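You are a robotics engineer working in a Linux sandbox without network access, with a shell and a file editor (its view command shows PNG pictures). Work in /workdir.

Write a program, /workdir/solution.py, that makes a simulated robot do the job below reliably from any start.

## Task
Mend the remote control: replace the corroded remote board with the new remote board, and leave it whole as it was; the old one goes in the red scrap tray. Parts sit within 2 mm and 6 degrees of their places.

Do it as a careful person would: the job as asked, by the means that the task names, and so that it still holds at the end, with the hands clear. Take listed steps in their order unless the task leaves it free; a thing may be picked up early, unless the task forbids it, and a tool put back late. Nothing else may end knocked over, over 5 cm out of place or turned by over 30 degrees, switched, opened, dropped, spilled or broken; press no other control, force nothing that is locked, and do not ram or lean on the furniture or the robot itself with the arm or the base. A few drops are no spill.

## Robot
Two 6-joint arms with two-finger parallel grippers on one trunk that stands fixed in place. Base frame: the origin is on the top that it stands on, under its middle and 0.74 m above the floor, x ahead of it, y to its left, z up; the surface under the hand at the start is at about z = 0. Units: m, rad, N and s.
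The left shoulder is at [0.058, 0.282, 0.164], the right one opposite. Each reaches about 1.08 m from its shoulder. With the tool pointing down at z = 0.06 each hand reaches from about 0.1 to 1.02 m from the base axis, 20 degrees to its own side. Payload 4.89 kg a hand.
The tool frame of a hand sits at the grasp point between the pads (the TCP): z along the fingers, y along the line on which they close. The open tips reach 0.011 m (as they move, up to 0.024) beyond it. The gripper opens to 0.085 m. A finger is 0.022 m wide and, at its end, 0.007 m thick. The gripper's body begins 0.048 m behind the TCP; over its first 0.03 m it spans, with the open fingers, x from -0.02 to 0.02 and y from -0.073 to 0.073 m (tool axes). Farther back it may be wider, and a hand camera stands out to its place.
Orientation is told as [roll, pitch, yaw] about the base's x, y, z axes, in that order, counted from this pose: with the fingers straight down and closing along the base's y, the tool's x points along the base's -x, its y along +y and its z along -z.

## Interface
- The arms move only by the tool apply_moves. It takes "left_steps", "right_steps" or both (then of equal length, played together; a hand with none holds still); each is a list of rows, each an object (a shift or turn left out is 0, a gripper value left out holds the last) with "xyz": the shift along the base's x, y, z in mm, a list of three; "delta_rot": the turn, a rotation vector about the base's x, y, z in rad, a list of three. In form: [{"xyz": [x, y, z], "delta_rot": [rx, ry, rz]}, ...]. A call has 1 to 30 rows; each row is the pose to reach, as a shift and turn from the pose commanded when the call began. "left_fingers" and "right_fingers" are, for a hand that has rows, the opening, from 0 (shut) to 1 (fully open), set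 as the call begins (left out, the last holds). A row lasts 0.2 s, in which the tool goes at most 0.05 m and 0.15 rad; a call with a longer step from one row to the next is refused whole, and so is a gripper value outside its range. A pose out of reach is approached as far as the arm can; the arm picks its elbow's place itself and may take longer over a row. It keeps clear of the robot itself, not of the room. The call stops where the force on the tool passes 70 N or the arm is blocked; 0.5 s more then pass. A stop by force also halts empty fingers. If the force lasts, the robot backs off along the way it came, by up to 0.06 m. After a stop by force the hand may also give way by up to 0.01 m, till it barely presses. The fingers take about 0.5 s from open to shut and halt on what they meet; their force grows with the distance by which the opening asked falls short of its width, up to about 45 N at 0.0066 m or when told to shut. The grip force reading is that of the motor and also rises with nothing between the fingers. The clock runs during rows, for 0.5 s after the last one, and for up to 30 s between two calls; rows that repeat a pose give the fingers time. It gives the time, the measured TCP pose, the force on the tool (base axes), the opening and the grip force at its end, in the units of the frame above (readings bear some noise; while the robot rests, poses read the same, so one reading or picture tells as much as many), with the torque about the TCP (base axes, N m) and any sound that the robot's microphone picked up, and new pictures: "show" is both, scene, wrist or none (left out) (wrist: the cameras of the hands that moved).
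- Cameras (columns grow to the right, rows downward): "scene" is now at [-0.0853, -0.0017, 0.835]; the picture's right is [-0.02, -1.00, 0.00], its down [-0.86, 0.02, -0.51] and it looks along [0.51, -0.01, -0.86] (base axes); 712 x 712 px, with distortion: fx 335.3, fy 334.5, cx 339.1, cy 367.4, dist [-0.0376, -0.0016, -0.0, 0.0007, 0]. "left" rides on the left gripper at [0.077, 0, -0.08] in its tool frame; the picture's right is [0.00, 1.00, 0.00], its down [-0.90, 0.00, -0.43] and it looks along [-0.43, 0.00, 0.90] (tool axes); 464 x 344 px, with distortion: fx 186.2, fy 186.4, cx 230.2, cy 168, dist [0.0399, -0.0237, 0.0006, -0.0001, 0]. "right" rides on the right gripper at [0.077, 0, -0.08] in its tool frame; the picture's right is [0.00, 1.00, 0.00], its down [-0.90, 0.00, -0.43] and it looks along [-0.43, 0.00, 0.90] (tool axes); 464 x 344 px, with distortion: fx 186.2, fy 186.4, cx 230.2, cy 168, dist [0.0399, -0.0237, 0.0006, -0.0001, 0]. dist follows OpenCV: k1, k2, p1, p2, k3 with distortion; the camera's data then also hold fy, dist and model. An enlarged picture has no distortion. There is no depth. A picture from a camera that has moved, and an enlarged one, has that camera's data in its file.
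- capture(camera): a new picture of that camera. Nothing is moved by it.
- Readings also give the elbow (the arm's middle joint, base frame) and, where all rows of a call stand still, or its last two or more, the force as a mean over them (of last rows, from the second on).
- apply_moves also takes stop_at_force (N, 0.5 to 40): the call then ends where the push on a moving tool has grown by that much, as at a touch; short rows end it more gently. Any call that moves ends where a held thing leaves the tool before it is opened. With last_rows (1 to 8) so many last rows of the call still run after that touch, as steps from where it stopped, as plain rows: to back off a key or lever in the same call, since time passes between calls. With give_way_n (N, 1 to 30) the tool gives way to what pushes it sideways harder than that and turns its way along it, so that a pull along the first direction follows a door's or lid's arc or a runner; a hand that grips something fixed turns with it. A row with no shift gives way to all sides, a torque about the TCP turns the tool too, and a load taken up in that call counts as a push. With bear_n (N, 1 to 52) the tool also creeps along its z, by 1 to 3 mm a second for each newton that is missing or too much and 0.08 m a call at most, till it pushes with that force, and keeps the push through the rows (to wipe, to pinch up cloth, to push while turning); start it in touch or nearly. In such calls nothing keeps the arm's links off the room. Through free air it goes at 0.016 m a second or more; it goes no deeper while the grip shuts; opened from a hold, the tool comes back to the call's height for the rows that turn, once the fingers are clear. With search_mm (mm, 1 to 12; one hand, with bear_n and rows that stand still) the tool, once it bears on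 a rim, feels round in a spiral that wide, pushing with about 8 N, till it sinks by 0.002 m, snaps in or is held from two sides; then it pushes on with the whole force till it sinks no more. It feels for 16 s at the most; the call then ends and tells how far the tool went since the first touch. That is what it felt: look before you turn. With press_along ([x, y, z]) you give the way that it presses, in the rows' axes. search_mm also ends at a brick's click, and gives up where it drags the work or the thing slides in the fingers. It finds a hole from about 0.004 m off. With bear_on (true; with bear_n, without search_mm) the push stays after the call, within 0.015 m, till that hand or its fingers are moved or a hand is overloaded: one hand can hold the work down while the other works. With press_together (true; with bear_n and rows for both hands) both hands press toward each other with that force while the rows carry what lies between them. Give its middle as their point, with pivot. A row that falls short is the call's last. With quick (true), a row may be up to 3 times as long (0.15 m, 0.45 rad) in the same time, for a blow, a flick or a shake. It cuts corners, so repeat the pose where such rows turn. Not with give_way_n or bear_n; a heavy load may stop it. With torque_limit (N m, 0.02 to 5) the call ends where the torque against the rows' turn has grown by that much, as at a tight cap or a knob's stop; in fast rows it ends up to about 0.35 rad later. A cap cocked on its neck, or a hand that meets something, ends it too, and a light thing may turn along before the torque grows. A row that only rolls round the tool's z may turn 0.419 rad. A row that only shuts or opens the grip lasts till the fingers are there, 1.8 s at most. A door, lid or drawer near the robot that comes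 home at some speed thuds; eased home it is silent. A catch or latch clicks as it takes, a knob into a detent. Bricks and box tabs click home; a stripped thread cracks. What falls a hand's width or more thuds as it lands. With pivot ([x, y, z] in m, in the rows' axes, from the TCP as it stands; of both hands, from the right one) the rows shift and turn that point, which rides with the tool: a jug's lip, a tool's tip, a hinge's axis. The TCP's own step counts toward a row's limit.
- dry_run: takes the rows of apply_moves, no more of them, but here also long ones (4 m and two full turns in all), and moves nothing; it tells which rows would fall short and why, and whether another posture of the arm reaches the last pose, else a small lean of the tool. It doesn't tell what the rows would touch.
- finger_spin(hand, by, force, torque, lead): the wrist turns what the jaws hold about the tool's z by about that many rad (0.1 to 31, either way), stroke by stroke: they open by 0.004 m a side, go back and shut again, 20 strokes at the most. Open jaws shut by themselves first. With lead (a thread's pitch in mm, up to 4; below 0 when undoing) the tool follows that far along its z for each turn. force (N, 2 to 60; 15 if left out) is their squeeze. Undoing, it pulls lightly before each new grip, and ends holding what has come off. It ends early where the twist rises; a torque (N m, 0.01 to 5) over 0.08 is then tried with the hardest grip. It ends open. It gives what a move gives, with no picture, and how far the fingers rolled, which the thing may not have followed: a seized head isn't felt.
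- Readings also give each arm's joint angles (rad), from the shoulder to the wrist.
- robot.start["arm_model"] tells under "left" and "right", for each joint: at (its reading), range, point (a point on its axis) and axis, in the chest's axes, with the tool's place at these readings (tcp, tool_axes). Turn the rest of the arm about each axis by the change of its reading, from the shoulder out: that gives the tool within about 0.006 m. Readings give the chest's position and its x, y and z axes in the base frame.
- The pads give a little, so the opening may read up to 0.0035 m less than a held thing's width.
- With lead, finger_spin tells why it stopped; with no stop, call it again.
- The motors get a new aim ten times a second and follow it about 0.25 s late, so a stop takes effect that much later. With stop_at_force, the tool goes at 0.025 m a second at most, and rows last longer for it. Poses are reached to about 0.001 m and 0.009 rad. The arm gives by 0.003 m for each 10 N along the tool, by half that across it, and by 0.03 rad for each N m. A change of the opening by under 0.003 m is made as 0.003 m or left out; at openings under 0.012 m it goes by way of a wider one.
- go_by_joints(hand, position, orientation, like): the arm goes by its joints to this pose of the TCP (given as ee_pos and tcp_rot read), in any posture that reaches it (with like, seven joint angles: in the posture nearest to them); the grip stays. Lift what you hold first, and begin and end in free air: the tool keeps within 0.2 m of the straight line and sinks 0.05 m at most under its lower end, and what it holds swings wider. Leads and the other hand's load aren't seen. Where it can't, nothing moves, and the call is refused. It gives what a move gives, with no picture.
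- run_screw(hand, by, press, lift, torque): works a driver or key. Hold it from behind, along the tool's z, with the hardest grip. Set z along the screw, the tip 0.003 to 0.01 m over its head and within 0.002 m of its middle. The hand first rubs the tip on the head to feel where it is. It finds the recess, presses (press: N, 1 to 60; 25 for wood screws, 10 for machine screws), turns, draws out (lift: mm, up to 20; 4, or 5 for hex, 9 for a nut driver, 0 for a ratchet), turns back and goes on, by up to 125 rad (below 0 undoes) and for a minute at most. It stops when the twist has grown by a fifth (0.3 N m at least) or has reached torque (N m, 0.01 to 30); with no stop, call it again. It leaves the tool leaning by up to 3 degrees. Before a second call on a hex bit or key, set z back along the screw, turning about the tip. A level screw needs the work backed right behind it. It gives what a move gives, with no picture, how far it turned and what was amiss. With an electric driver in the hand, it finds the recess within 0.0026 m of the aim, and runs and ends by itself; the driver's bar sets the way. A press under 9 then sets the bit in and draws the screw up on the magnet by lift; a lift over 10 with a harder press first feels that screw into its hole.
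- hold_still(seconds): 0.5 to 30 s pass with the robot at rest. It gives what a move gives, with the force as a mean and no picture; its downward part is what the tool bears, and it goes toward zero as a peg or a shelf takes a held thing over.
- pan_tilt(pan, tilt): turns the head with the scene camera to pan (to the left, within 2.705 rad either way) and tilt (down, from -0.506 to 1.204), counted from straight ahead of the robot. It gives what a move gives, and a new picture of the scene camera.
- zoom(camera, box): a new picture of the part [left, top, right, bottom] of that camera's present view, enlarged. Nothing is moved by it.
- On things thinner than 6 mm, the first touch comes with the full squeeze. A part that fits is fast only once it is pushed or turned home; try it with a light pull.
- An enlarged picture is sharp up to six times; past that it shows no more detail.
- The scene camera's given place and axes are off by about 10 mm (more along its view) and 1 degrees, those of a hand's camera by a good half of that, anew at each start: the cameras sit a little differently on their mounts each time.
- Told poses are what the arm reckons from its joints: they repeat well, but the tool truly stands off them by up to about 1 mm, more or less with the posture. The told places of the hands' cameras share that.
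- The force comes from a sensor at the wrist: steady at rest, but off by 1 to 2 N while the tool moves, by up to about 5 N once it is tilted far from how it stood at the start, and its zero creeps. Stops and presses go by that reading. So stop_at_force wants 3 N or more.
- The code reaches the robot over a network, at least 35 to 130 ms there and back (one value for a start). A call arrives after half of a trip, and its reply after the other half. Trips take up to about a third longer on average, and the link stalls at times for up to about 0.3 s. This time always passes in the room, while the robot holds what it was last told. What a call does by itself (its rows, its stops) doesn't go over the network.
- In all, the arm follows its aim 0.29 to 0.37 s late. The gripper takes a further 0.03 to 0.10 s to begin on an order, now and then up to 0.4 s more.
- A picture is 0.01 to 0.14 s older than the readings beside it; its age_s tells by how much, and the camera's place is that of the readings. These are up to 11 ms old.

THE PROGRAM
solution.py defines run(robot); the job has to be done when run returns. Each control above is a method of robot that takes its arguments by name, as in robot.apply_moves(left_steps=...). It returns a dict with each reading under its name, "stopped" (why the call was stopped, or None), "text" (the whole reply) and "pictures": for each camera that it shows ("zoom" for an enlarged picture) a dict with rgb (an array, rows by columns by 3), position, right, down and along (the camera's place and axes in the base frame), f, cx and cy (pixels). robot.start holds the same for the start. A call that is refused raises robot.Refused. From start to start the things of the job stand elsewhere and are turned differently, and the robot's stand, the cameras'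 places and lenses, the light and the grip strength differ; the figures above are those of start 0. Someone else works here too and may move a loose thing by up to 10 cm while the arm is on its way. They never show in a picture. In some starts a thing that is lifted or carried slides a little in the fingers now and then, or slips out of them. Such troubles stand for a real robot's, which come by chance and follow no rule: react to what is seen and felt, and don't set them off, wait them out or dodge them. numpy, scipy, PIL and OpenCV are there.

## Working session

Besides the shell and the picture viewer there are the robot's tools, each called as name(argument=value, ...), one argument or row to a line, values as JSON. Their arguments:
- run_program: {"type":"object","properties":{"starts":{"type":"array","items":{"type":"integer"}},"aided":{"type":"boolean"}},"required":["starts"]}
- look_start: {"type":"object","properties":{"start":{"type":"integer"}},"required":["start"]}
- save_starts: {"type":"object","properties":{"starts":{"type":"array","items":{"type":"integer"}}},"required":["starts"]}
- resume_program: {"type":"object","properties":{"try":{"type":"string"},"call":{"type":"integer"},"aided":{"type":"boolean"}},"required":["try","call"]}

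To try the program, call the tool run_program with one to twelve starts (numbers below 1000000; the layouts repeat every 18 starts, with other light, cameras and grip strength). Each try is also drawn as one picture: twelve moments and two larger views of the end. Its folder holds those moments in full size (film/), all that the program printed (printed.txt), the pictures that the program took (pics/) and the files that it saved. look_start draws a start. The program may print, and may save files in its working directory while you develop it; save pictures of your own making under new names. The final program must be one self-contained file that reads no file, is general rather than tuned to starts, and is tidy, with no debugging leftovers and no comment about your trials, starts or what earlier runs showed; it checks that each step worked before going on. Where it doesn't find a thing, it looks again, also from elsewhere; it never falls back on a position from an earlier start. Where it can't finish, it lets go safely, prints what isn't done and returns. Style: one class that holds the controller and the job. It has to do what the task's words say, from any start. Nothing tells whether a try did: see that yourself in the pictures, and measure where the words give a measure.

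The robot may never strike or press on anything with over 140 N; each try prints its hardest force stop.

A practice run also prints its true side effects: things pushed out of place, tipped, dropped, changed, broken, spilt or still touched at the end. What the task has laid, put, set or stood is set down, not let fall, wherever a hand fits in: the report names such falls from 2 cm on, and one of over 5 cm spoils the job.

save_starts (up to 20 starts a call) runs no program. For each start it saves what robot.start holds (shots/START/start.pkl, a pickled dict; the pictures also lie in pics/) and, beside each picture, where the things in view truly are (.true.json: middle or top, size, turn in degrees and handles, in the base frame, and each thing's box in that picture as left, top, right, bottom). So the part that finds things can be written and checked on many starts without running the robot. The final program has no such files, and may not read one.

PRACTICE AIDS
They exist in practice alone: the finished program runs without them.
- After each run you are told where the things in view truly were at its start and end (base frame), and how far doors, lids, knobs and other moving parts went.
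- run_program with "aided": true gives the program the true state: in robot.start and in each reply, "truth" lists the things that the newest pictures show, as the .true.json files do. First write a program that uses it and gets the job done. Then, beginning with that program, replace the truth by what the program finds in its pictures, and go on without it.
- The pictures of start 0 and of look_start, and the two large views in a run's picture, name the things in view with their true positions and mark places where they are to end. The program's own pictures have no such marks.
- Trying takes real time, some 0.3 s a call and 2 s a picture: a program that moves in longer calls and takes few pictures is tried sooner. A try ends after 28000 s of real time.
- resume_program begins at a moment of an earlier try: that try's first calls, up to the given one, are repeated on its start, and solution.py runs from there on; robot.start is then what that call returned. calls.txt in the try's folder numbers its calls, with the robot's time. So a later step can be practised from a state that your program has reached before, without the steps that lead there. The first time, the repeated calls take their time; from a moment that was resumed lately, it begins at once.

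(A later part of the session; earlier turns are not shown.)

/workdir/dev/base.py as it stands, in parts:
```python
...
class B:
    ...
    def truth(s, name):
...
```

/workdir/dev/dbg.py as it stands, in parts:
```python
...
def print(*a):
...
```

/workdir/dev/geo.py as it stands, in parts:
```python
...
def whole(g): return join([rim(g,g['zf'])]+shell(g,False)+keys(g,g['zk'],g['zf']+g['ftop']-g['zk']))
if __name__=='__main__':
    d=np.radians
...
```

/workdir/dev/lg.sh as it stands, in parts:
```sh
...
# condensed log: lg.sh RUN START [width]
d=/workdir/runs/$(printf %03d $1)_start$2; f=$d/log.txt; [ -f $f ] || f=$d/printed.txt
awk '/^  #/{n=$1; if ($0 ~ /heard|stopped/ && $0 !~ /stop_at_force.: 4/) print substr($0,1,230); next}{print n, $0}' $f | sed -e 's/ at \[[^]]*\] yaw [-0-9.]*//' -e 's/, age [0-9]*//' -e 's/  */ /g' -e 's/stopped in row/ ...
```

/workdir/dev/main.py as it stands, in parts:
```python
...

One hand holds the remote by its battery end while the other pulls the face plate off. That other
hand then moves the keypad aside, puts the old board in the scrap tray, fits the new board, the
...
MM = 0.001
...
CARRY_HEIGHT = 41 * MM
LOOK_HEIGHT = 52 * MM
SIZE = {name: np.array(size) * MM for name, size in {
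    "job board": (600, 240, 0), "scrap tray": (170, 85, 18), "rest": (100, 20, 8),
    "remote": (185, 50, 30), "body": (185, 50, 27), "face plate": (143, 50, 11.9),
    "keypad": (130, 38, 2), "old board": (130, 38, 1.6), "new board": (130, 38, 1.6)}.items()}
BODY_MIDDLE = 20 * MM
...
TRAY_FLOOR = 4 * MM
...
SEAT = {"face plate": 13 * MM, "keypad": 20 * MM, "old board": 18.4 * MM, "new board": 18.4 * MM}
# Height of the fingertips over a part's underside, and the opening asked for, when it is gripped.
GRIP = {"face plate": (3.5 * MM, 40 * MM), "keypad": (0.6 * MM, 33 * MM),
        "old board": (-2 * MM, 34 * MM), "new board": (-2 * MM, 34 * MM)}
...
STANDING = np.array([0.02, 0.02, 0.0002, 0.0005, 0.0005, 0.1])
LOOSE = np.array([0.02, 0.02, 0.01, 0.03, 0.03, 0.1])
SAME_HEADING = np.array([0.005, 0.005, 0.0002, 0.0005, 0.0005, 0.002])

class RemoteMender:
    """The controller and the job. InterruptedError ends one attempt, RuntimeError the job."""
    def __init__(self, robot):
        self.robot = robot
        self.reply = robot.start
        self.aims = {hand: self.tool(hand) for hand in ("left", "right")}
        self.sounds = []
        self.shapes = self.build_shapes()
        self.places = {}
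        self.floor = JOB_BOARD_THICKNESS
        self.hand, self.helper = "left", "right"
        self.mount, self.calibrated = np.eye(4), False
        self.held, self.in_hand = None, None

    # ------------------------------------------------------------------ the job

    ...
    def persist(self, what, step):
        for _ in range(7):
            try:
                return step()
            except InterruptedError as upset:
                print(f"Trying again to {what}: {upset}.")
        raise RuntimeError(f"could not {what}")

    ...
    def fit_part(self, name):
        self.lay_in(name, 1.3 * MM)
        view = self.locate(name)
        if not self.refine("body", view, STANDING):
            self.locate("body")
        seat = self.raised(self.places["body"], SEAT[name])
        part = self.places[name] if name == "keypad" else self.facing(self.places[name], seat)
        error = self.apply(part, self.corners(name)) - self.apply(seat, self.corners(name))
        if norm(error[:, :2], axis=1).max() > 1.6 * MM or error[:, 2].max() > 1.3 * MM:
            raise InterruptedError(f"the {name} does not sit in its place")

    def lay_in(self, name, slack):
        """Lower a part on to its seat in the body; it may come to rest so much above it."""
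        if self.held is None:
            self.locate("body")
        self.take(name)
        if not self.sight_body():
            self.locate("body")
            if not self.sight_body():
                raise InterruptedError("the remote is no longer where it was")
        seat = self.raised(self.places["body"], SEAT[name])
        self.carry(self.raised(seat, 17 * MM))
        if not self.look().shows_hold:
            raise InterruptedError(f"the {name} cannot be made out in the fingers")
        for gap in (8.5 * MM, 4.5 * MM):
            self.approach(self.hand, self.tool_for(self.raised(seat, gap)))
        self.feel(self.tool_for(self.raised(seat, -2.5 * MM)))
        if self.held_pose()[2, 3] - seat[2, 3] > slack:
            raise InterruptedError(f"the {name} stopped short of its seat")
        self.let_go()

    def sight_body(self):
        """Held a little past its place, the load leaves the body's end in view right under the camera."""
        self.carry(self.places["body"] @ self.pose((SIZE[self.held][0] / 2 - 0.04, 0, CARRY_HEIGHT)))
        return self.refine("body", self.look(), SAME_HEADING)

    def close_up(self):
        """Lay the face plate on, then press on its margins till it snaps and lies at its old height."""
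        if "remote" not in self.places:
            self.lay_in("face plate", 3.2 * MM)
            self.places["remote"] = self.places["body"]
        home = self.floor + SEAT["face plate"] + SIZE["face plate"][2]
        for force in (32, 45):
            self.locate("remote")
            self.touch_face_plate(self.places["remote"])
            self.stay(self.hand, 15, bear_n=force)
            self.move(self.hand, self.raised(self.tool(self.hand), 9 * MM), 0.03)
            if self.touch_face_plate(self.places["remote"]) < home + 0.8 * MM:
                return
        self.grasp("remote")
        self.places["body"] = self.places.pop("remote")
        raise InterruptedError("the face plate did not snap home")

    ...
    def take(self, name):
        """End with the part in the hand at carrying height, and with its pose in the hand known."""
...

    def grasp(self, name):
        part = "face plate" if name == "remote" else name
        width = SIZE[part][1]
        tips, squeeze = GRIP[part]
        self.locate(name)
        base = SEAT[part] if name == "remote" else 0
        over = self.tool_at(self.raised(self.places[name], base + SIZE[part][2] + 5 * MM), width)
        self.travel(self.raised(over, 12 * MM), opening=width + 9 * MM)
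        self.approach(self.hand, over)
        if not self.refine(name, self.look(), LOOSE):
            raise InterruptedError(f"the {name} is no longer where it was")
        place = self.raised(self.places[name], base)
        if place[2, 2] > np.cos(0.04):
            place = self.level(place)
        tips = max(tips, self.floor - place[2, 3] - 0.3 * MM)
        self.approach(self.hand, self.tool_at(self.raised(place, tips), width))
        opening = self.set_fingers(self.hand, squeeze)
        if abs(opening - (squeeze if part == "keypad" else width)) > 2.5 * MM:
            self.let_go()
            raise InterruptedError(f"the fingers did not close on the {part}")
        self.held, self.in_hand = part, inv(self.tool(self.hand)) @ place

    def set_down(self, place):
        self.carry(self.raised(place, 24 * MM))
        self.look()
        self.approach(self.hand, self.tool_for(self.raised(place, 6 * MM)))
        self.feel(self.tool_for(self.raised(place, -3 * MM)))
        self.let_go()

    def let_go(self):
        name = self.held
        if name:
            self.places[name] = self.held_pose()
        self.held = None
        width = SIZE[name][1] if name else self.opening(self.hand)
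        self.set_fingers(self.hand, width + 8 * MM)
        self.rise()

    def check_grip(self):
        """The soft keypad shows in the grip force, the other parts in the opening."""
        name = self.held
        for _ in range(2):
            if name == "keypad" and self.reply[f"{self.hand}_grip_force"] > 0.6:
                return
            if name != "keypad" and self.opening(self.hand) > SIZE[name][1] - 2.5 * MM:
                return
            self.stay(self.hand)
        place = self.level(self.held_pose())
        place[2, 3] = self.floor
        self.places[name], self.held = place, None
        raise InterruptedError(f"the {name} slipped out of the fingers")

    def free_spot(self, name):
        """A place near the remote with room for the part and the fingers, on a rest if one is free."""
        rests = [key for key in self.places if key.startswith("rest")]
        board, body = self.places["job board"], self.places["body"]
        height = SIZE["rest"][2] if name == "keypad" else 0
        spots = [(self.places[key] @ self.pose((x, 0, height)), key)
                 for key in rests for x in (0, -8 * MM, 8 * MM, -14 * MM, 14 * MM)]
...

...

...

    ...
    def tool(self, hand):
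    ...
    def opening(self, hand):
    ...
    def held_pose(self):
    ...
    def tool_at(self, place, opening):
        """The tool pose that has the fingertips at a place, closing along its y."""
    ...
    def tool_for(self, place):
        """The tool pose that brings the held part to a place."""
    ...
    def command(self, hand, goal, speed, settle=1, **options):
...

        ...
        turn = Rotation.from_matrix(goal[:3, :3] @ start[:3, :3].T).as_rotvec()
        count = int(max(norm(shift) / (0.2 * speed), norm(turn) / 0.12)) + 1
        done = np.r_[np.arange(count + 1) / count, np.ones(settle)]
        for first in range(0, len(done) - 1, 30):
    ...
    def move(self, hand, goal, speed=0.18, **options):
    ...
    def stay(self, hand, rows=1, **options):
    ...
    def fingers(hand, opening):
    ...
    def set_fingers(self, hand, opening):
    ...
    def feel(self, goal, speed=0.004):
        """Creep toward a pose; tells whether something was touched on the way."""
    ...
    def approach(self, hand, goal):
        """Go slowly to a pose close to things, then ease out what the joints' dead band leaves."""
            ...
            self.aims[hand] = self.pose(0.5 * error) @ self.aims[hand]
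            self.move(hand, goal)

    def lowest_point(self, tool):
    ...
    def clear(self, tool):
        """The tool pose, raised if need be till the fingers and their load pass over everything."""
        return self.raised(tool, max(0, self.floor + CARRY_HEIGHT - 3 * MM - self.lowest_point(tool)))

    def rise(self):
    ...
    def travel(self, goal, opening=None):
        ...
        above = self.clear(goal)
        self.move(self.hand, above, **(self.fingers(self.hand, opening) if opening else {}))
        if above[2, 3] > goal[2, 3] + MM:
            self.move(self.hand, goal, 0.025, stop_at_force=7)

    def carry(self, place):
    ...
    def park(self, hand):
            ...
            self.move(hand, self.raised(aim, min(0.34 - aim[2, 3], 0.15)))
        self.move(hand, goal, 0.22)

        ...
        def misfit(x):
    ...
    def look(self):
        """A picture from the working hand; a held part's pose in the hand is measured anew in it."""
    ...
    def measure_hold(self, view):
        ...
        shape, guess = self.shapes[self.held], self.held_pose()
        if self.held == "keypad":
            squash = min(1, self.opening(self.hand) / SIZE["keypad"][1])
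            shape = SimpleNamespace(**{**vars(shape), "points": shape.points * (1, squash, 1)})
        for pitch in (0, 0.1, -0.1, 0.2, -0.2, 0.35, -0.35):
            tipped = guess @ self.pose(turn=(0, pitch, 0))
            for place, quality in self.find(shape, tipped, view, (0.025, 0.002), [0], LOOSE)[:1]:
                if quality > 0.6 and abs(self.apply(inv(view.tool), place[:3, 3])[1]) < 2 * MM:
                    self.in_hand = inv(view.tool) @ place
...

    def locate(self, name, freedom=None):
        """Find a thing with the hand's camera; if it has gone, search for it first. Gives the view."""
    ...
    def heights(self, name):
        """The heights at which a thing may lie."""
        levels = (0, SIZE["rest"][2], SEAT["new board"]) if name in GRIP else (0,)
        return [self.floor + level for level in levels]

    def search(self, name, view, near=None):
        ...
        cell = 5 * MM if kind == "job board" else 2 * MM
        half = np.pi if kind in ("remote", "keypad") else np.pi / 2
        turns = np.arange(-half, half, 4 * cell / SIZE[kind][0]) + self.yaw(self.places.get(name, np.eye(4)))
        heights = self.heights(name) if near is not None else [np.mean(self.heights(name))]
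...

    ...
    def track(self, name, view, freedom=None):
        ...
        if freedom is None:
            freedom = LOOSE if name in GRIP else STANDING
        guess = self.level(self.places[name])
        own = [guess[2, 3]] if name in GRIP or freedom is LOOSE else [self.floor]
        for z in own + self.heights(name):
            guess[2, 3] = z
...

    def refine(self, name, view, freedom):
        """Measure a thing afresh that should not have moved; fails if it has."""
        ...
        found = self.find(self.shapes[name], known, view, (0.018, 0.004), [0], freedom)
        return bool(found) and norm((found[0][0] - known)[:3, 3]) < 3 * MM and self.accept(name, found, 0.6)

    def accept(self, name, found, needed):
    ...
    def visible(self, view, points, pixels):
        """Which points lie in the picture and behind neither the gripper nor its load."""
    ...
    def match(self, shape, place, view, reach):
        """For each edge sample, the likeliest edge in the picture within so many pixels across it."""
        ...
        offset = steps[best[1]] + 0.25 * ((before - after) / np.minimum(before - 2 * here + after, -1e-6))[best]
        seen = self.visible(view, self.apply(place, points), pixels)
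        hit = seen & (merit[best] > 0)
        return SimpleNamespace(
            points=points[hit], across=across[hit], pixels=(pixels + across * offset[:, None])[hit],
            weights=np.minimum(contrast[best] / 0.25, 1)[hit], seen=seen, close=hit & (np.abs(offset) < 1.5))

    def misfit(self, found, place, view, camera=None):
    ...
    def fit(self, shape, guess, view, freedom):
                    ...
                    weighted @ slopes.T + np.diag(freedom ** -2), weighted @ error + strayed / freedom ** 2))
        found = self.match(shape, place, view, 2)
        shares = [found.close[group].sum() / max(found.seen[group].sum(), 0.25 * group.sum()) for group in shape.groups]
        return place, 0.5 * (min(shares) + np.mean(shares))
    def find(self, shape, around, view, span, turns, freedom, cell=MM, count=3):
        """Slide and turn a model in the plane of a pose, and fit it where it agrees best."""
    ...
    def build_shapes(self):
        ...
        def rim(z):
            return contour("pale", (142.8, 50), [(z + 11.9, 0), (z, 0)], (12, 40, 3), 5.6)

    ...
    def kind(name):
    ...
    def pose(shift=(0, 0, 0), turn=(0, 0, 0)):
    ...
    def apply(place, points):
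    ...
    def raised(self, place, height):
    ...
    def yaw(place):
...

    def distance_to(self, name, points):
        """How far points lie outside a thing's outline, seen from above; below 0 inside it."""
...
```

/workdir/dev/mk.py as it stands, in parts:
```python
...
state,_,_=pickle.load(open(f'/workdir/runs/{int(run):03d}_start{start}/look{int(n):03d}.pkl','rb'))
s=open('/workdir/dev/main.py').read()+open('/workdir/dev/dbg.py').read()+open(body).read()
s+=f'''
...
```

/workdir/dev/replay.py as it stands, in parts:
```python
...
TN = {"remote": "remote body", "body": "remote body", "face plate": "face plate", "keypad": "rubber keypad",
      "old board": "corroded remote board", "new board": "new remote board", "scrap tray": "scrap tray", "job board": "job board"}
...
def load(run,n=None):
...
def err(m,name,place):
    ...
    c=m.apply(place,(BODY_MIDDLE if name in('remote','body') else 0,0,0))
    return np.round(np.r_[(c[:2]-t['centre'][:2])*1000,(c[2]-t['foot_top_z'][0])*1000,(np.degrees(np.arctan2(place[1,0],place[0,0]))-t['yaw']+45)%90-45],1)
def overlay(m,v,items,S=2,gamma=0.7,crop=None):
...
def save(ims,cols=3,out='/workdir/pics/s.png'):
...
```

View /workdir/pics/s.png

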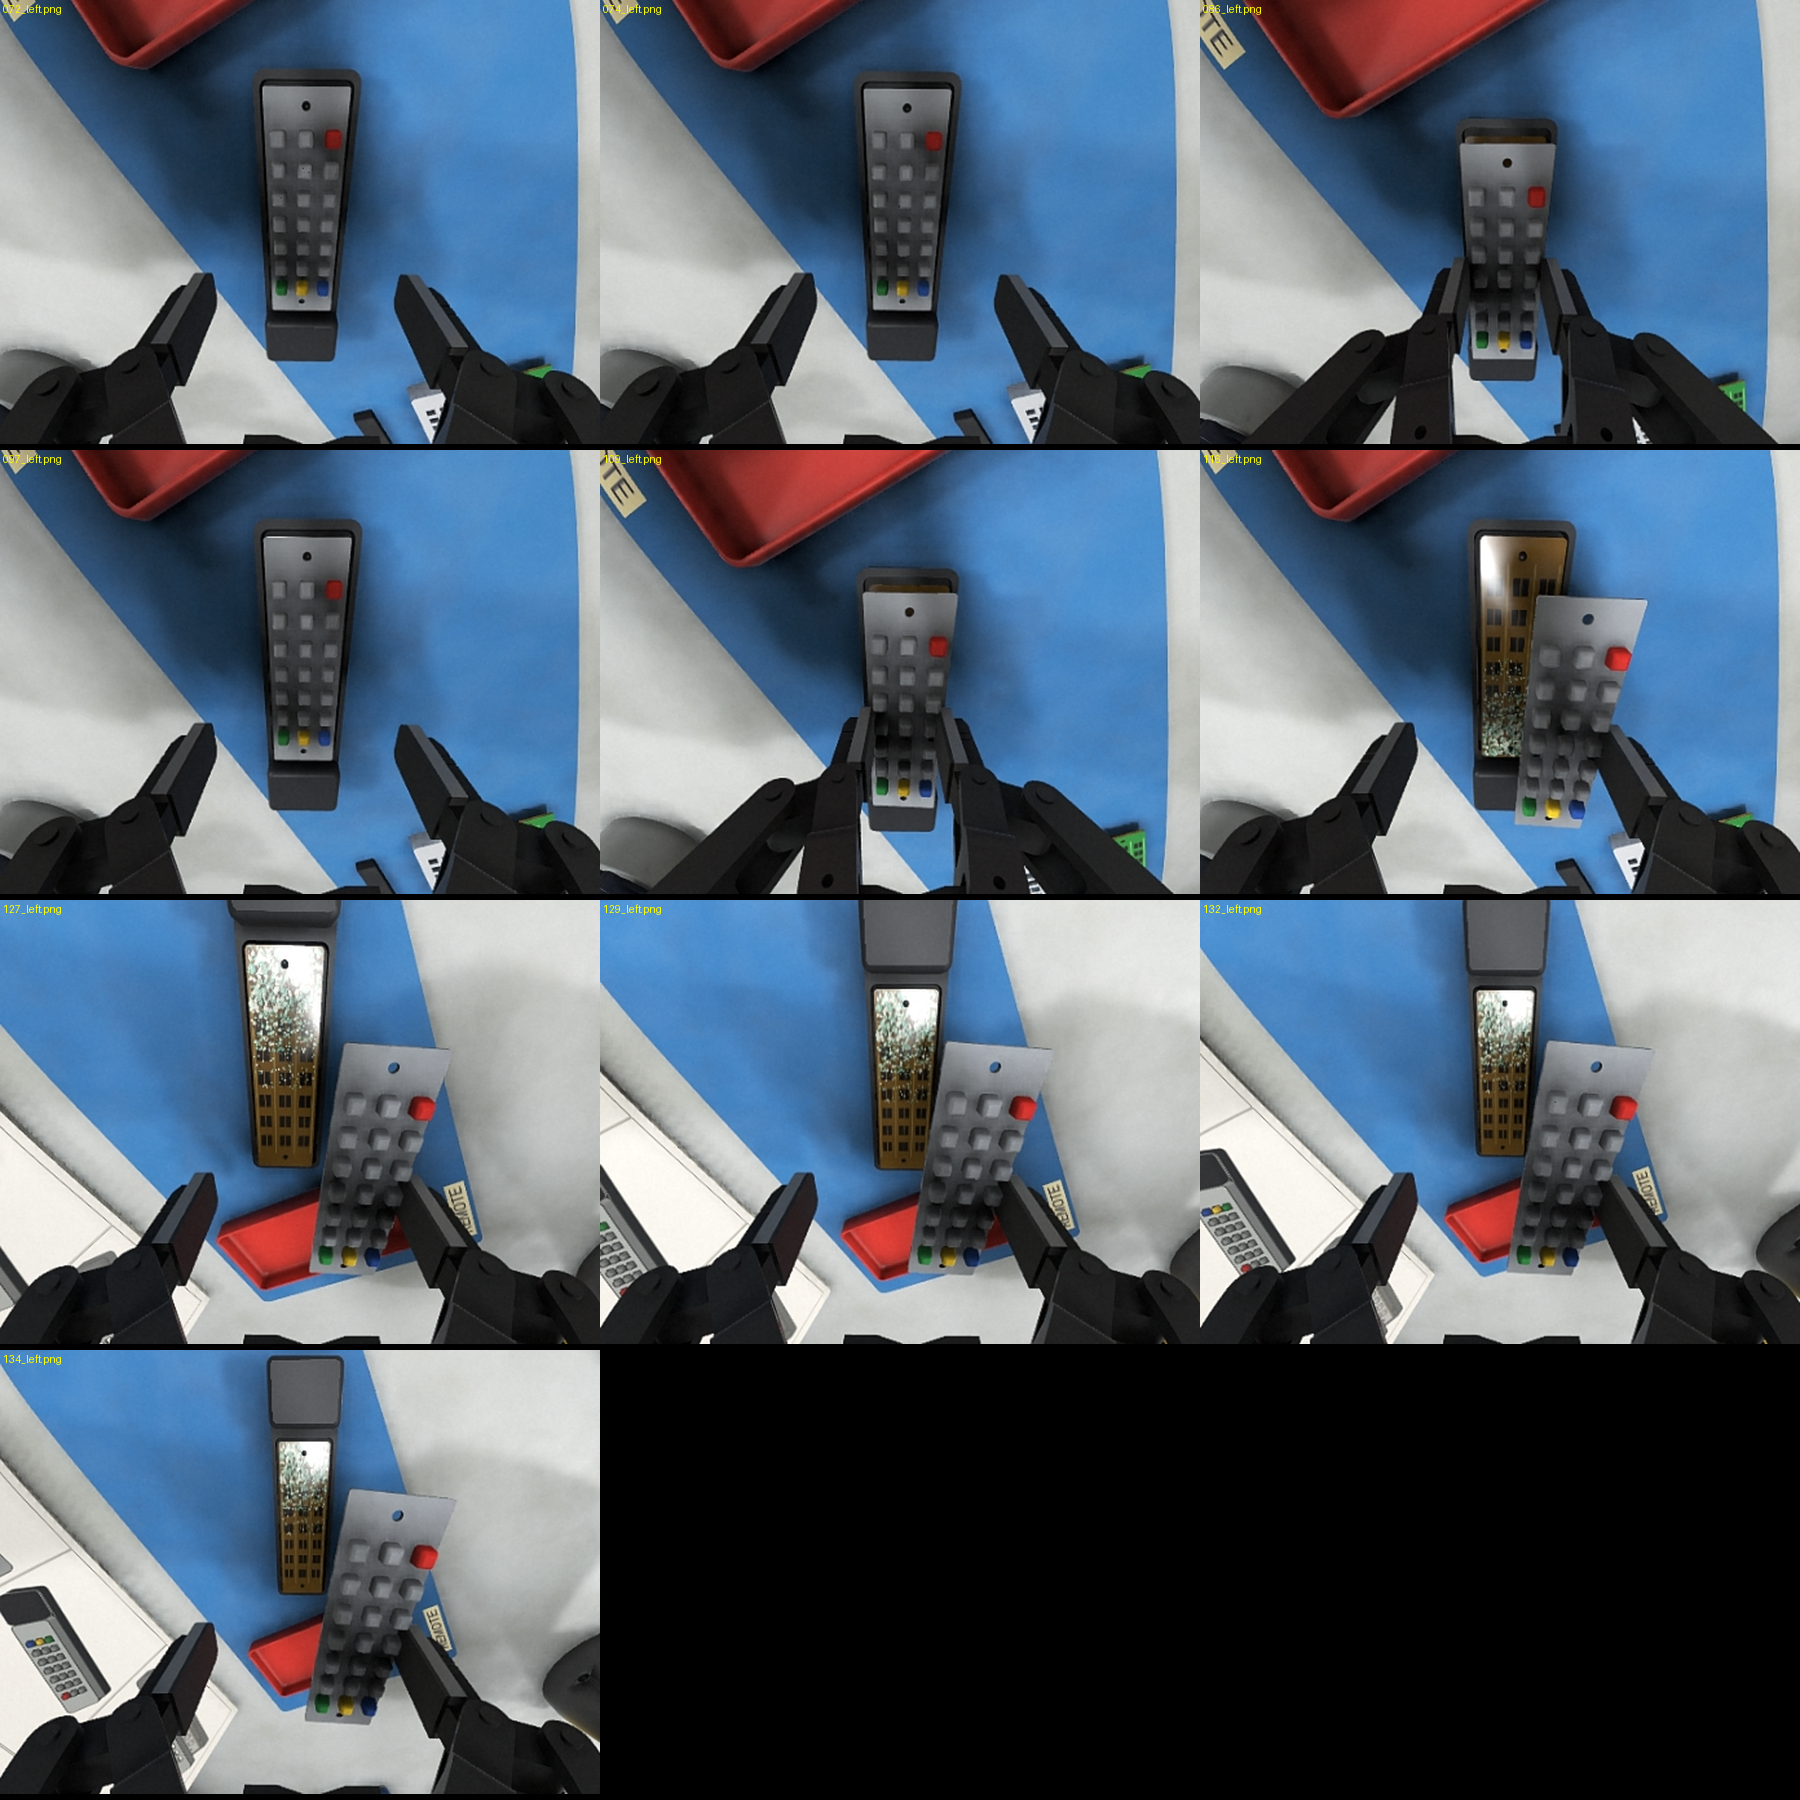

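```bash
cd /workdir && python3 - <<'EOF'
s=open('dev/main.py').read()
def rep(a,b,cnt=1):
    global s
    assert s.count(a)>=1, a
    s=s.replace(a,b)
def block(start,end,new):
    global s
    i=s.index(start); j=s.index(end,i)
    s=s[:i]+new+s[j:]

rep('''"keypad": (0.6 * MM, 33 * MM),''','''"keypad": (-0.8 * MM, 33 * MM),''')
rep('''        self.held, self.in_hand = None, None
''','''        self.held, self.in_hand = None, None
        self.misses = 0
''')
rep("for _ in range(7):\n            try:\n                return step()","for _ in range(12):\n            try:\n                return step()")

block("    def lay_in(self, name, slack):","    def close_up(self):",'''    def lay_in(self, name, slack):
        """Lower a part on to its seat in the body; it may come to rest so much above it."""
        if self.held is None:
            self.locate("body")
        self.take(name)
        if abs(self.in_hand[0, 3]) > 15 * MM or abs(self.in_hand[2, 0]) > 0.15:
            self.set_down(self.free_spot(name))
            raise InterruptedError(f"the {name} needed a better grip")
        if not self.sight_body():
            self.locate("body")
            self.sight_body()
        seat = self.raised(self.places["body"], SEAT[name])
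        self.carry(self.raised(seat, 17 * MM))
        if not self.look().shows_hold:
            raise InterruptedError(f"the {name} cannot be made out in the fingers")
        for gap in (8.5 * MM, 4.5 * MM):
            self.approach(self.hand, self.tool_for(self.raised(seat, gap)))
        self.feel(self.tool_for(self.raised(seat, -2.5 * MM)))
        if self.held_pose()[2, 3] - seat[2, 3] > slack:
            raise InterruptedError(f"the {name} stopped short of its seat")
        self.let_go()

    def sight_body(self):
        """Held a little past its place, the load leaves the body's end in view right under the camera."""
        self.carry(self.places["body"] @ self.pose((0.023 + self.in_hand[0, 3] * -1, 0, CARRY_HEIGHT)))
        return self.refine("body", self.look(), SAME_HEADING)

'''.replace("0.023 + self.in_hand[0, 3] * -1","0.023"))
rep('''        self.lay_in(name, 1.3 * MM)
''','''        self.lay_in(name, 3 * MM if name == "keypad" else 1.3 * MM)
''')

block("    def grasp(self, name):","    def set_down(self, place):",'''    def grasp(self, name):
        """Take a part by its sides; of the remote, that part is the face plate."""
        part = "face plate" if name == "remote" else name
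        (_, width, height), squeeze = SIZE[part], GRIP[part][1]
        base = self.pose((0, 0, SEAT[part] if name == "remote" else 0))
        self.locate(name)
        along, _ = self.grip_point(name, self.settled(part, self.places[name] @ base))
        over = self.tool_at(self.places[name] @ base @ self.pose((along, 0, height + 6 * MM)), width)
        self.travel(self.raised(over, 11 * MM), opening=width + 8 * MM)
        self.misses += 1
        self.approach(self.hand, over)
        if not self.refine(name, self.look(), LOOSE):
            raise InterruptedError(f"the {name} is no longer where it was")
        place = self.settled(part, self.places[name] @ base)
        tips = self.tip_height(name, place, along)
        self.approach(self.hand, self.tool_at(place @ self.pose((along, 0, tips)), width))
        for _ in range(3):
            if abs(self.set_fingers(self.hand, squeeze) - (squeeze if part == "keypad" else width)) < 2.5 * MM:
                self.held, self.in_hand, self.misses = part, inv(self.tool(self.hand)) @ place, 0
                return
            self.set_fingers(self.hand, width + 8 * MM)
        self.rise()
        raise InterruptedError(f"the fingers did not close on the {part}")

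    def settled(self, name, place):
        """A part that is seen to lie about flat on a known surface lies exactly so."""
        if place[2, 2] < np.cos(0.04):
            return place
        place = self.level(place)
        for level in (SEAT[name], 0, TRAY_FLOOR, SIZE["rest"][2]):
            if -2.2 * MM < place[2, 3] - self.floor - level < 1.2 * MM:
                place[2, 3] = self.floor + level
        return place

    def tip_height(self, name, place, along):
        """How high over a part's underside the fingertips have to stay, for what lies under them."""
        if name == "remote":
            return GRIP["face plate"][0]
        if name == "keypad" and abs(place[2, 3] - self.floor - SEAT[name]) < 2.5 * MM:
            return 0.3 * MM
        track = [(along + x * MM, side * (SIZE[name][1] / 2 + y * MM), 0)
                 for x in (-12, -6, 0, 6, 12) for y in (1, 4, 8, 12) for side in (-1, 1)]
        points = self.apply(place, track)
        return max(GRIP[name][0], (self.relief(points, name) - points[:, 2]).max() - 0.2 * MM)

    def grip_point(self, name, place):
        """Where along a part the fingers have room, and by how much they fall short of it.

        After a miss, the next best point is given.
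        """
        part = "face plate" if name == "remote" else name
        usable = max(GRIP[part][0] * 2, 0.5 * MM)
        points = [(along, max(0, self.tip_height(name, place, along) - usable))
                  for along in np.array([0, -12, 12, -24, 24, -36, 36, -48, 48]) * MM]
        points.sort(key=lambda point: point[1])
        return points[self.misses // 2 % len(points)]

''')

block("    def check_grip(self):","    def free_spot(self, name):",'''    def check_grip(self):
        """The soft keypad shows in the grip force, which is noisy, the other parts in the opening."""
        name = self.held
        for _ in range(8 if name == "keypad" else 2):
            if name == "keypad" and self.reply[f"{self.hand}_grip_force"] > 0.45:
                return
            if name != "keypad" and self.opening(self.hand) > SIZE[name][1] - 2.5 * MM:
                return
            self.stay(self.hand)
        place = self.level(self.held_pose())
        place[2, 3] = self.floor
        self.places[name], self.held = place, None
        raise InterruptedError(f"the {name} slipped out of the fingers")

''')

rep('''        count = int(max(norm(shift) / (0.2 * speed), norm(turn) / 0.12)) + 1
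''','''        count = int(max(norm(shift), 0.3 * norm(turn)) / (0.2 * speed)) + 1
''')
rep("self.move(hand, goal, 0.22)","self.move(hand, goal)")
rep('''        return self.raised(tool, max(0, self.floor + CARRY_HEIGHT - 3 * MM - self.lowest_point(tool)))
''','''        height = self.floor + (CARRY_HEIGHT if self.held else LOOK_HEIGHT) - 3 * MM
        return self.raised(tool, max(0, height - self.lowest_point(tool)))
''')
rep('''        self.move(self.hand, above, **(self.fingers(self.hand, opening) if opening else {}))
''','''        speed = 0.05 if self.held == "keypad" else 0.18
        self.move(self.hand, above, speed, **(self.fingers(self.hand, opening) if opening else {}))
''')
rep('''        if self.held == "keypad":
            squash = min(1, self.opening(self.hand) / SIZE["keypad"][1])
''','''        freedom = LOOSE
        if self.held == "keypad":
            freedom, squash = PINCHED, min(1, self.opening(self.hand) / SIZE["keypad"][1])
''')
rep('''self.find(shape, tipped, view, (0.025, 0.002), [0], LOOSE)[:1]:
                if quality > 0.6 and''','''self.find(shape, tipped, view, (0.025, 0.002), [0], freedom)[:1]:
                if quality > 0.55 and''')
rep('''SAME_HEADING = ''','''PINCHED = np.array([0.02, 0.02, 0.00005, 0.002, 0.03, 0.1])
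SAME_HEADING = ''')
rep('''< 3 * MM and self.accept(name, found, 0.6)''','''< 3 * MM and self.accept(name, found, 0.45)''')
rep('''        levels = (0, SIZE["rest"][2], SEAT["new board"]) if name in GRIP else (0,)
''','''        levels = (0, SIZE["rest"][2], SEAT["new board"], SIZE["body"][2]) if name in GRIP else (0,)
''')
rep('''        half = np.pi if kind in ("remote", "keypad") else np.pi / 2
''','''        half = np.pi if kind == "remote" else np.pi / 2
''')
# tolerance in mm at close range
rep('''        seen = self.visible(view, self.apply(place, points), pixels)
        hit = seen & (merit[best] > 0)
''','''        seen = self.visible(view, self.apply(place, points), pixels)
        hit = seen & (merit[best] > 0)
        close = np.abs(offset) < np.clip(((out - pixels) * across).sum(1) * 11, 1.5, 2.4)
''')
rep("close=hit & (np.abs(offset) < 1.5))","close=hit & close)")
rep('''        found = self.match(shape, place, view, 2)
        shares''','''        found = self.match(shape, place, view, 2.5)
        shares''')
rep('''    def distance_to(self, name, points):''','''    def relief(self, points, without):
        """The height of what is known to lie under each point, one thing left out."""
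        top = np.full(len(points), self.floor)
        for name in set(self.places) - {without, "job board"}:
            place, outside = self.places[name], self.distance_to(name, points)
            local = self.apply(inv(place), points)
            local[:, 2] = SIZE[self.kind(name)][2]
            if name == "scrap tray":
                local[outside < -6 * MM, 2] = TRAY_FLOOR
            if name == "body":
                local[local[:, 0] < SIZE["face plate"][0] / 2, 2] = SEAT["face plate"]
            top = np.maximum(top, np.where(outside < 0, self.apply(place, local)[:, 2], 0))
        return top

    def distance_to(self, name, points):''')
open('dev/main.py','w').write(s)
EOF
cat dev/main.py dev/dbg.py > solution.py; cd dev; cat > t3.py <<'EOF'
from replay import *
import glob,re
for st in (3,7):
  for f in sorted(glob.glob(f'/workdir/runs/022_start{st}/look*.pkl'))[-12:-8]:
    m,v=load(f)
    out=[f[-19:],m.held]
    for name in ('face plate','body'):
        if name==m.held: out.append(v.shows_hold); continue
        fo=m.find(m.shapes[name],m.places[name],v,(0.018,0.004),[0],LOOSE)
        out.append((name,[round(float(q),2) for _,q in fo]))
    print(out)
EOF
python3 t3.py
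```

```text
['_start3/look201.pkl', None, ('face plate', [0.31, 0.23, 0.2]), ('body', [0.96, 0.29])]
['_start3/look203.pkl', None, ('face plate', [0.79, 0.38, 0.3]), ('body', [0.24, 0.23, 0.08])]
['_start3/look207.pkl', None, ('face plate', [0.43, 0.35, 0.29]), ('body', [0.48, 0.38, 0.12])]
['_start3/look210.pkl', None, ('face plate', [0.36, 0.24, 0.21]), ('body', [0.98, 0.29])]
['_start7/look264.pkl', 'face plate', True, ('body', [0.65, 0.22, 0.18])]
['_start7/look266.pkl', 'face plate', True, ('body', [0.64, 0.22, 0.18])]
['_start7/look268.pkl', 'face plate', True, ('body', [0.95, 0.37, 0.19])]
['_start7/look270.pkl', 'face plate', True, ('body', [0.19, 0.18, 0.17])]
```

```bash
cd /workdir/dev && cat > t2.py <<'EOF'
from replay import *
ims=[]
for run,n in (((22,3),207),((22,3),203),((17,0),160)):
    m,v=load(run,n)
    sh=m.shapes['face plate']
    f=m.find(sh,m.places['face plate'],v,(0.018,0.004),[0],LOOSE)
    p=f[0][0]
    fo=m.match(sh,p,v,4)
    e=m.misfit(fo,p,v)
    pts=fo.points*1000
    print(f[0][1],err(m,'face plate',p),'near',np.round(np.median(e[pts[:,0]<-71]),2),'far',np.round(np.median(e[pts[:,0]>71]),2),'sides',np.round(np.median(e[abs(pts[:,1])>24.5]),2))
    ims.append(overlay(m,v,[('face plate',p)],S=5,crop=(170,70,290,200)))
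save(ims,3)
EOF
python3 t2.py
```

```text
0.4305555555555556 [-1.2  3.1 -0.3 -0.6] near 3.1 far -0.74 sides -0.07
0.7916666666666667 [-1.2  2.6 -0.6 -0.6] near 0.67 far -0.18 sides -0.16
0.8531746031746033 [ 0.4 -0.5 -0.1  0.1] near 2.14 far 0.18 sides -0.1
```

View /workdir/pics/s.png

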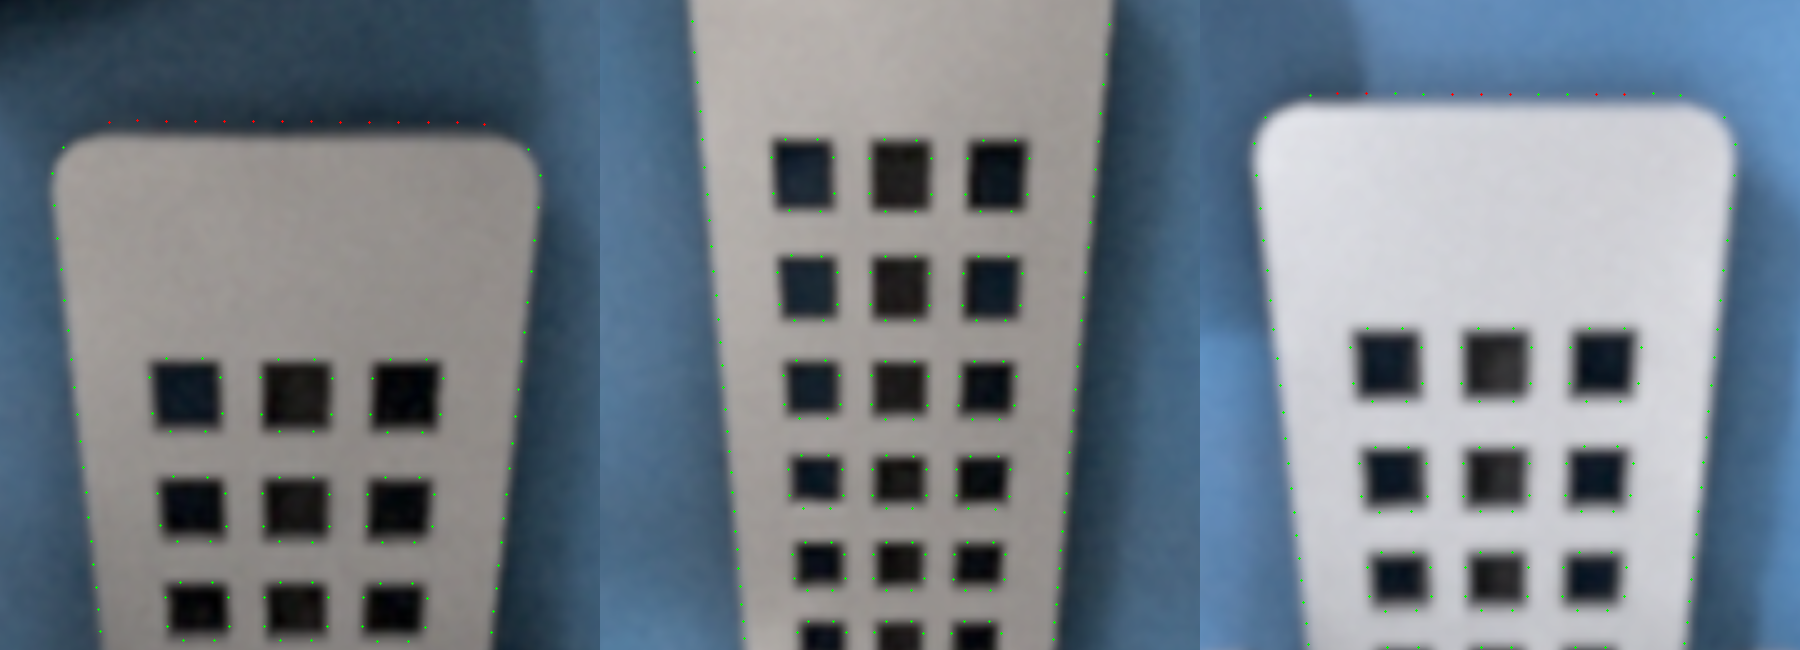

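```bash
cd /workdir/dev && cat > ev.py <<'EOF'
"""evaluate shape variants on stored looks"""
from replay import *
import glob,re,sys
def cases(runs,name):
    for r in runs:
      for d in sorted(glob.glob(f'/workdir/runs/{r:03d}_start*')):
        n=0
        for l in open(d+'/log.txt'):
            mm=re.match(r'  #(\d+)',l)
            if mm: n=int(mm.group(1)); continue
            if re.match(r' (ACCEPT|REJECT|HOLD|NOHOLD) \[[^]]*\] '+name+' at',l) and glob.glob(f'{d}/look{n:03d}.pkl'):
                yield d,n,l
def truepose(m,name):
    t=m.truth.get(TN[name]); 
    if not t or t['tilt']>3: return None
    y=np.radians(t['yaw']); ref=m.yaw(m.places[name] if name in m.places else m.places['body'])
    y=ref+(y-ref+np.pi/4)%(np.pi/2)-np.pi/4
    return m.pose((*t['centre'][:2],t['foot_top_z'][0]),(0,0,y))@m.pose((-BODY_MIDDLE if name in('remote','body') else 0,0,0))
def evaluate(runs,name,variants,freedom=LOOSE):
    res={k:[] for k in variants}; seen=set(); tags=[]
    for d,n,l in cases(runs,name):
        if (d,n) in seen: continue
        seen.add((d,n))
        m,v=load(f'{d}/look{n:03d}.pkl')
        if not m.calibrated: continue
        if m.held==name: v.boxes=v.boxes[:-1]
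        g=truepose(m,name)
        if g is None: continue
        tags.append((d[-12:],n,m.held))
        for k,fn in variants.items():
            sh=fn(m)
            p,q=m.find(sh,g,v,(0.004,0.004),[0],freedom,count=1)[0]
            res[k].append((q,*err(m,name,p)))
    for k,r in res.items():
        r=np.array(r); e=r[:,1:].copy()
        for t in set(t[0] for t in tags):
            i=[j for j,x in enumerate(tags) if x[0]==t]; e[i,:2]-=np.median(e[i,:2],0); e[i,3]-=np.median(e[i,3])
        print(name,k,len(r),'q min/10/50',np.round(np.percentile(r[:,0],[0,10,50]),2),'rms',np.round(np.sqrt((e**2).mean(0)),2),'zmean',round(r[:,3].mean(),2),'max',np.round(abs(e).max(0),1),[tags[j] for j in np.argsort(r[:,0])[:2]])
def mk(samples):
    points, normals, cues, outer = map(np.array, zip(*samples))
    ends = np.abs(normals[:, 0]) > 0.3
    groups = [group for group in (outer & ends, outer & ~ends, ~outer) if group.any()]
    return SimpleNamespace(points=points * MM, normals=normals, cues=cues, groups=groups)
if __name__=='__main__':
    c=RemoteMender.contour
    grid = [(14.5 * i, 12.5 * j) for i in range(-3, 4) for j in (-1, 0, 1)]
    pat=[s for centre in grid for s in c('hole',(8.7,8), [(11.9, 0)], (2, 2, 0), 0, centre, False)]
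    top=mk(c("pale", (142.8, 50), [(11.9, 0)], (12, 40, 3), 5.6)+pat)
    top2=mk(c("pale", (142.8, 50), [(11.9, 0),(9,0)], (12, 40, 3), 5.6)+pat)
    evaluate([17,22],'face plate',{'old':lambda m:m.shapes['face plate'],'top':lambda m:top,'top2':lambda m:top2})
EOF
time python3 ev.py
```

```text
Traceback (most recent call last):
  File "/workdir/dev/ev.py", line 50, in <module>
    evaluate([17,22],'face plate',{'old':lambda m:m.shapes['face plate'],'top':lambda m:top,'top2':lambda m:top2})
    ~~~~~~~~^^^^^^^^^^^^^^^^^^^^^^^^^^^^^^^^^^^^^^^^^^^^^^^^^^^^^^^^^^^^^^^^^^^^^^^^^^^^^^^^^^^^^^^^^^^^^^^^^^^^^^
  File "/workdir/dev/ev.py", line 21, in evaluate
    for d,n,l in cases(runs,name):
                 ~~~~~^^^^^^^^^^^
  File "/workdir/dev/ev.py", line 8, in cases
    for l in open(d+'/log.txt'):
             ~~~~^^^^^^^^^^^^^^
FileNotFoundError: [Errno 2] No such file or directory: '/workdir/runs/017_start0/log.txt'

real	0m0.465s
user	0m0.602s
sys	0m0.052s
```

```bash
cd /workdir/dev && for d in ../runs/017_*; do cp $d/printed.txt $d/log.txt; done; time python3 ev.py
```

```text
face plate old 189 q min/10/50 [0.43 0.59 0.93] rms [0.35 0.36 0.58 0.25] zmean -0.26 max [1.1 1.  1.5 0.7] [('s/022_start3', 207, None), ('s/022_start3', 234, None)]
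face plate top 189 q min/10/50 [0.51 0.64 0.94] rms [0.38 0.37 0.52 0.25] zmean -0.08 max [1.  1.  1.5 0.6] [('s/017_start2', 180, 'face plate'), ('s/022_start3', 44, 'face plate')]
face plate top2 189 q min/10/50 [0.55 0.64 0.94] rms [0.37 0.36 0.51 0.25] zmean -0.08 max [1.1 1.  1.5 0.6] [('s/017_start5', 43, 'face plate'), ('s/022_start3', 44, 'face plate')]
real	0m51.289s
user	0m50.171s
sys	0m1.124s
```

```bash
cd /workdir/dev && sed -i 's/\[(z + 11.9, 0), (z, 0)\], (12, 40, 3), 5.6)/[(z + 11.9, 0), (z + 9, 0)], (12, 40, 3), 5.6)/' main.py && cat > t3.py <<'EOF'
from ev import *
import sys
for name in sys.argv[1:]:
    evaluate([17,22],name,{'cur':lambda m:m.shapes[name]},STANDING if name in('body','scrap tray') else LOOSE)
EOF
(python3 t3.py keypad "old board" "scrap tray" & python3 t3.py "new board" body remote; wait)
```

```text
keypad cur 129 q min/10/50 [0.23 0.38 0.81] rms [0.99 0.45 0.58 0.48] zmean 0.03 max [2.6 2.  2.9 1.9] [('s/017_start0', 140, 'keypad'), ('s/022_start0', 157, 'keypad')]
old board cur 61 q min/10/50 [0.04 0.06 0.83] rms [1.02 0.5  1.83 0.37] zmean -1.4 max [3.6 2.2 4.8 1.3] [('s/022_start3', 89, 'old board'), ('s/022_start7', 144, 'old board')]
scrap tray cur 9 q min/10/50 [0.74 0.85 0.98] rms [0.   0.   0.06 0.  ] zmean -0.01 max [0.  0.  0.1 0. ] [('s/022_start7', 141, 'old board'), ('s/022_start4', 154, 'old board')]
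new board cur 56 q min/10/50 [0.7  0.87 1.  ] rms [0.23 0.37 0.73 0.27] zmean -0.51 max [0.6 0.9 1.3 0.5] [('s/022_start3', 115, 'new board'), ('s/022_start4', 175, 'new board')]
body cur 148 q min/10/50 [0.17 0.51 0.84] rms [1.15 0.96 0.06 0.62] zmean -0.02 max [4.2 4.6 0.2 2.1] [('s/022_start7', 270, 'face plate'), ('s/022_start7', 245, 'face plate')]
remote cur 44 q min/10/50 [0.79 0.91 0.94] rms [0.18 0.21 3.58 0.11] zmean 0.29 max [ 0.5  0.5 11.5  0.6] [('s/022_start0', 197, None), ('s/022_start6', 199, None)]
```

```bash
cd /workdir && cat dev/main.py dev/dbg.py > solution.py
```

```text
(no output)
```

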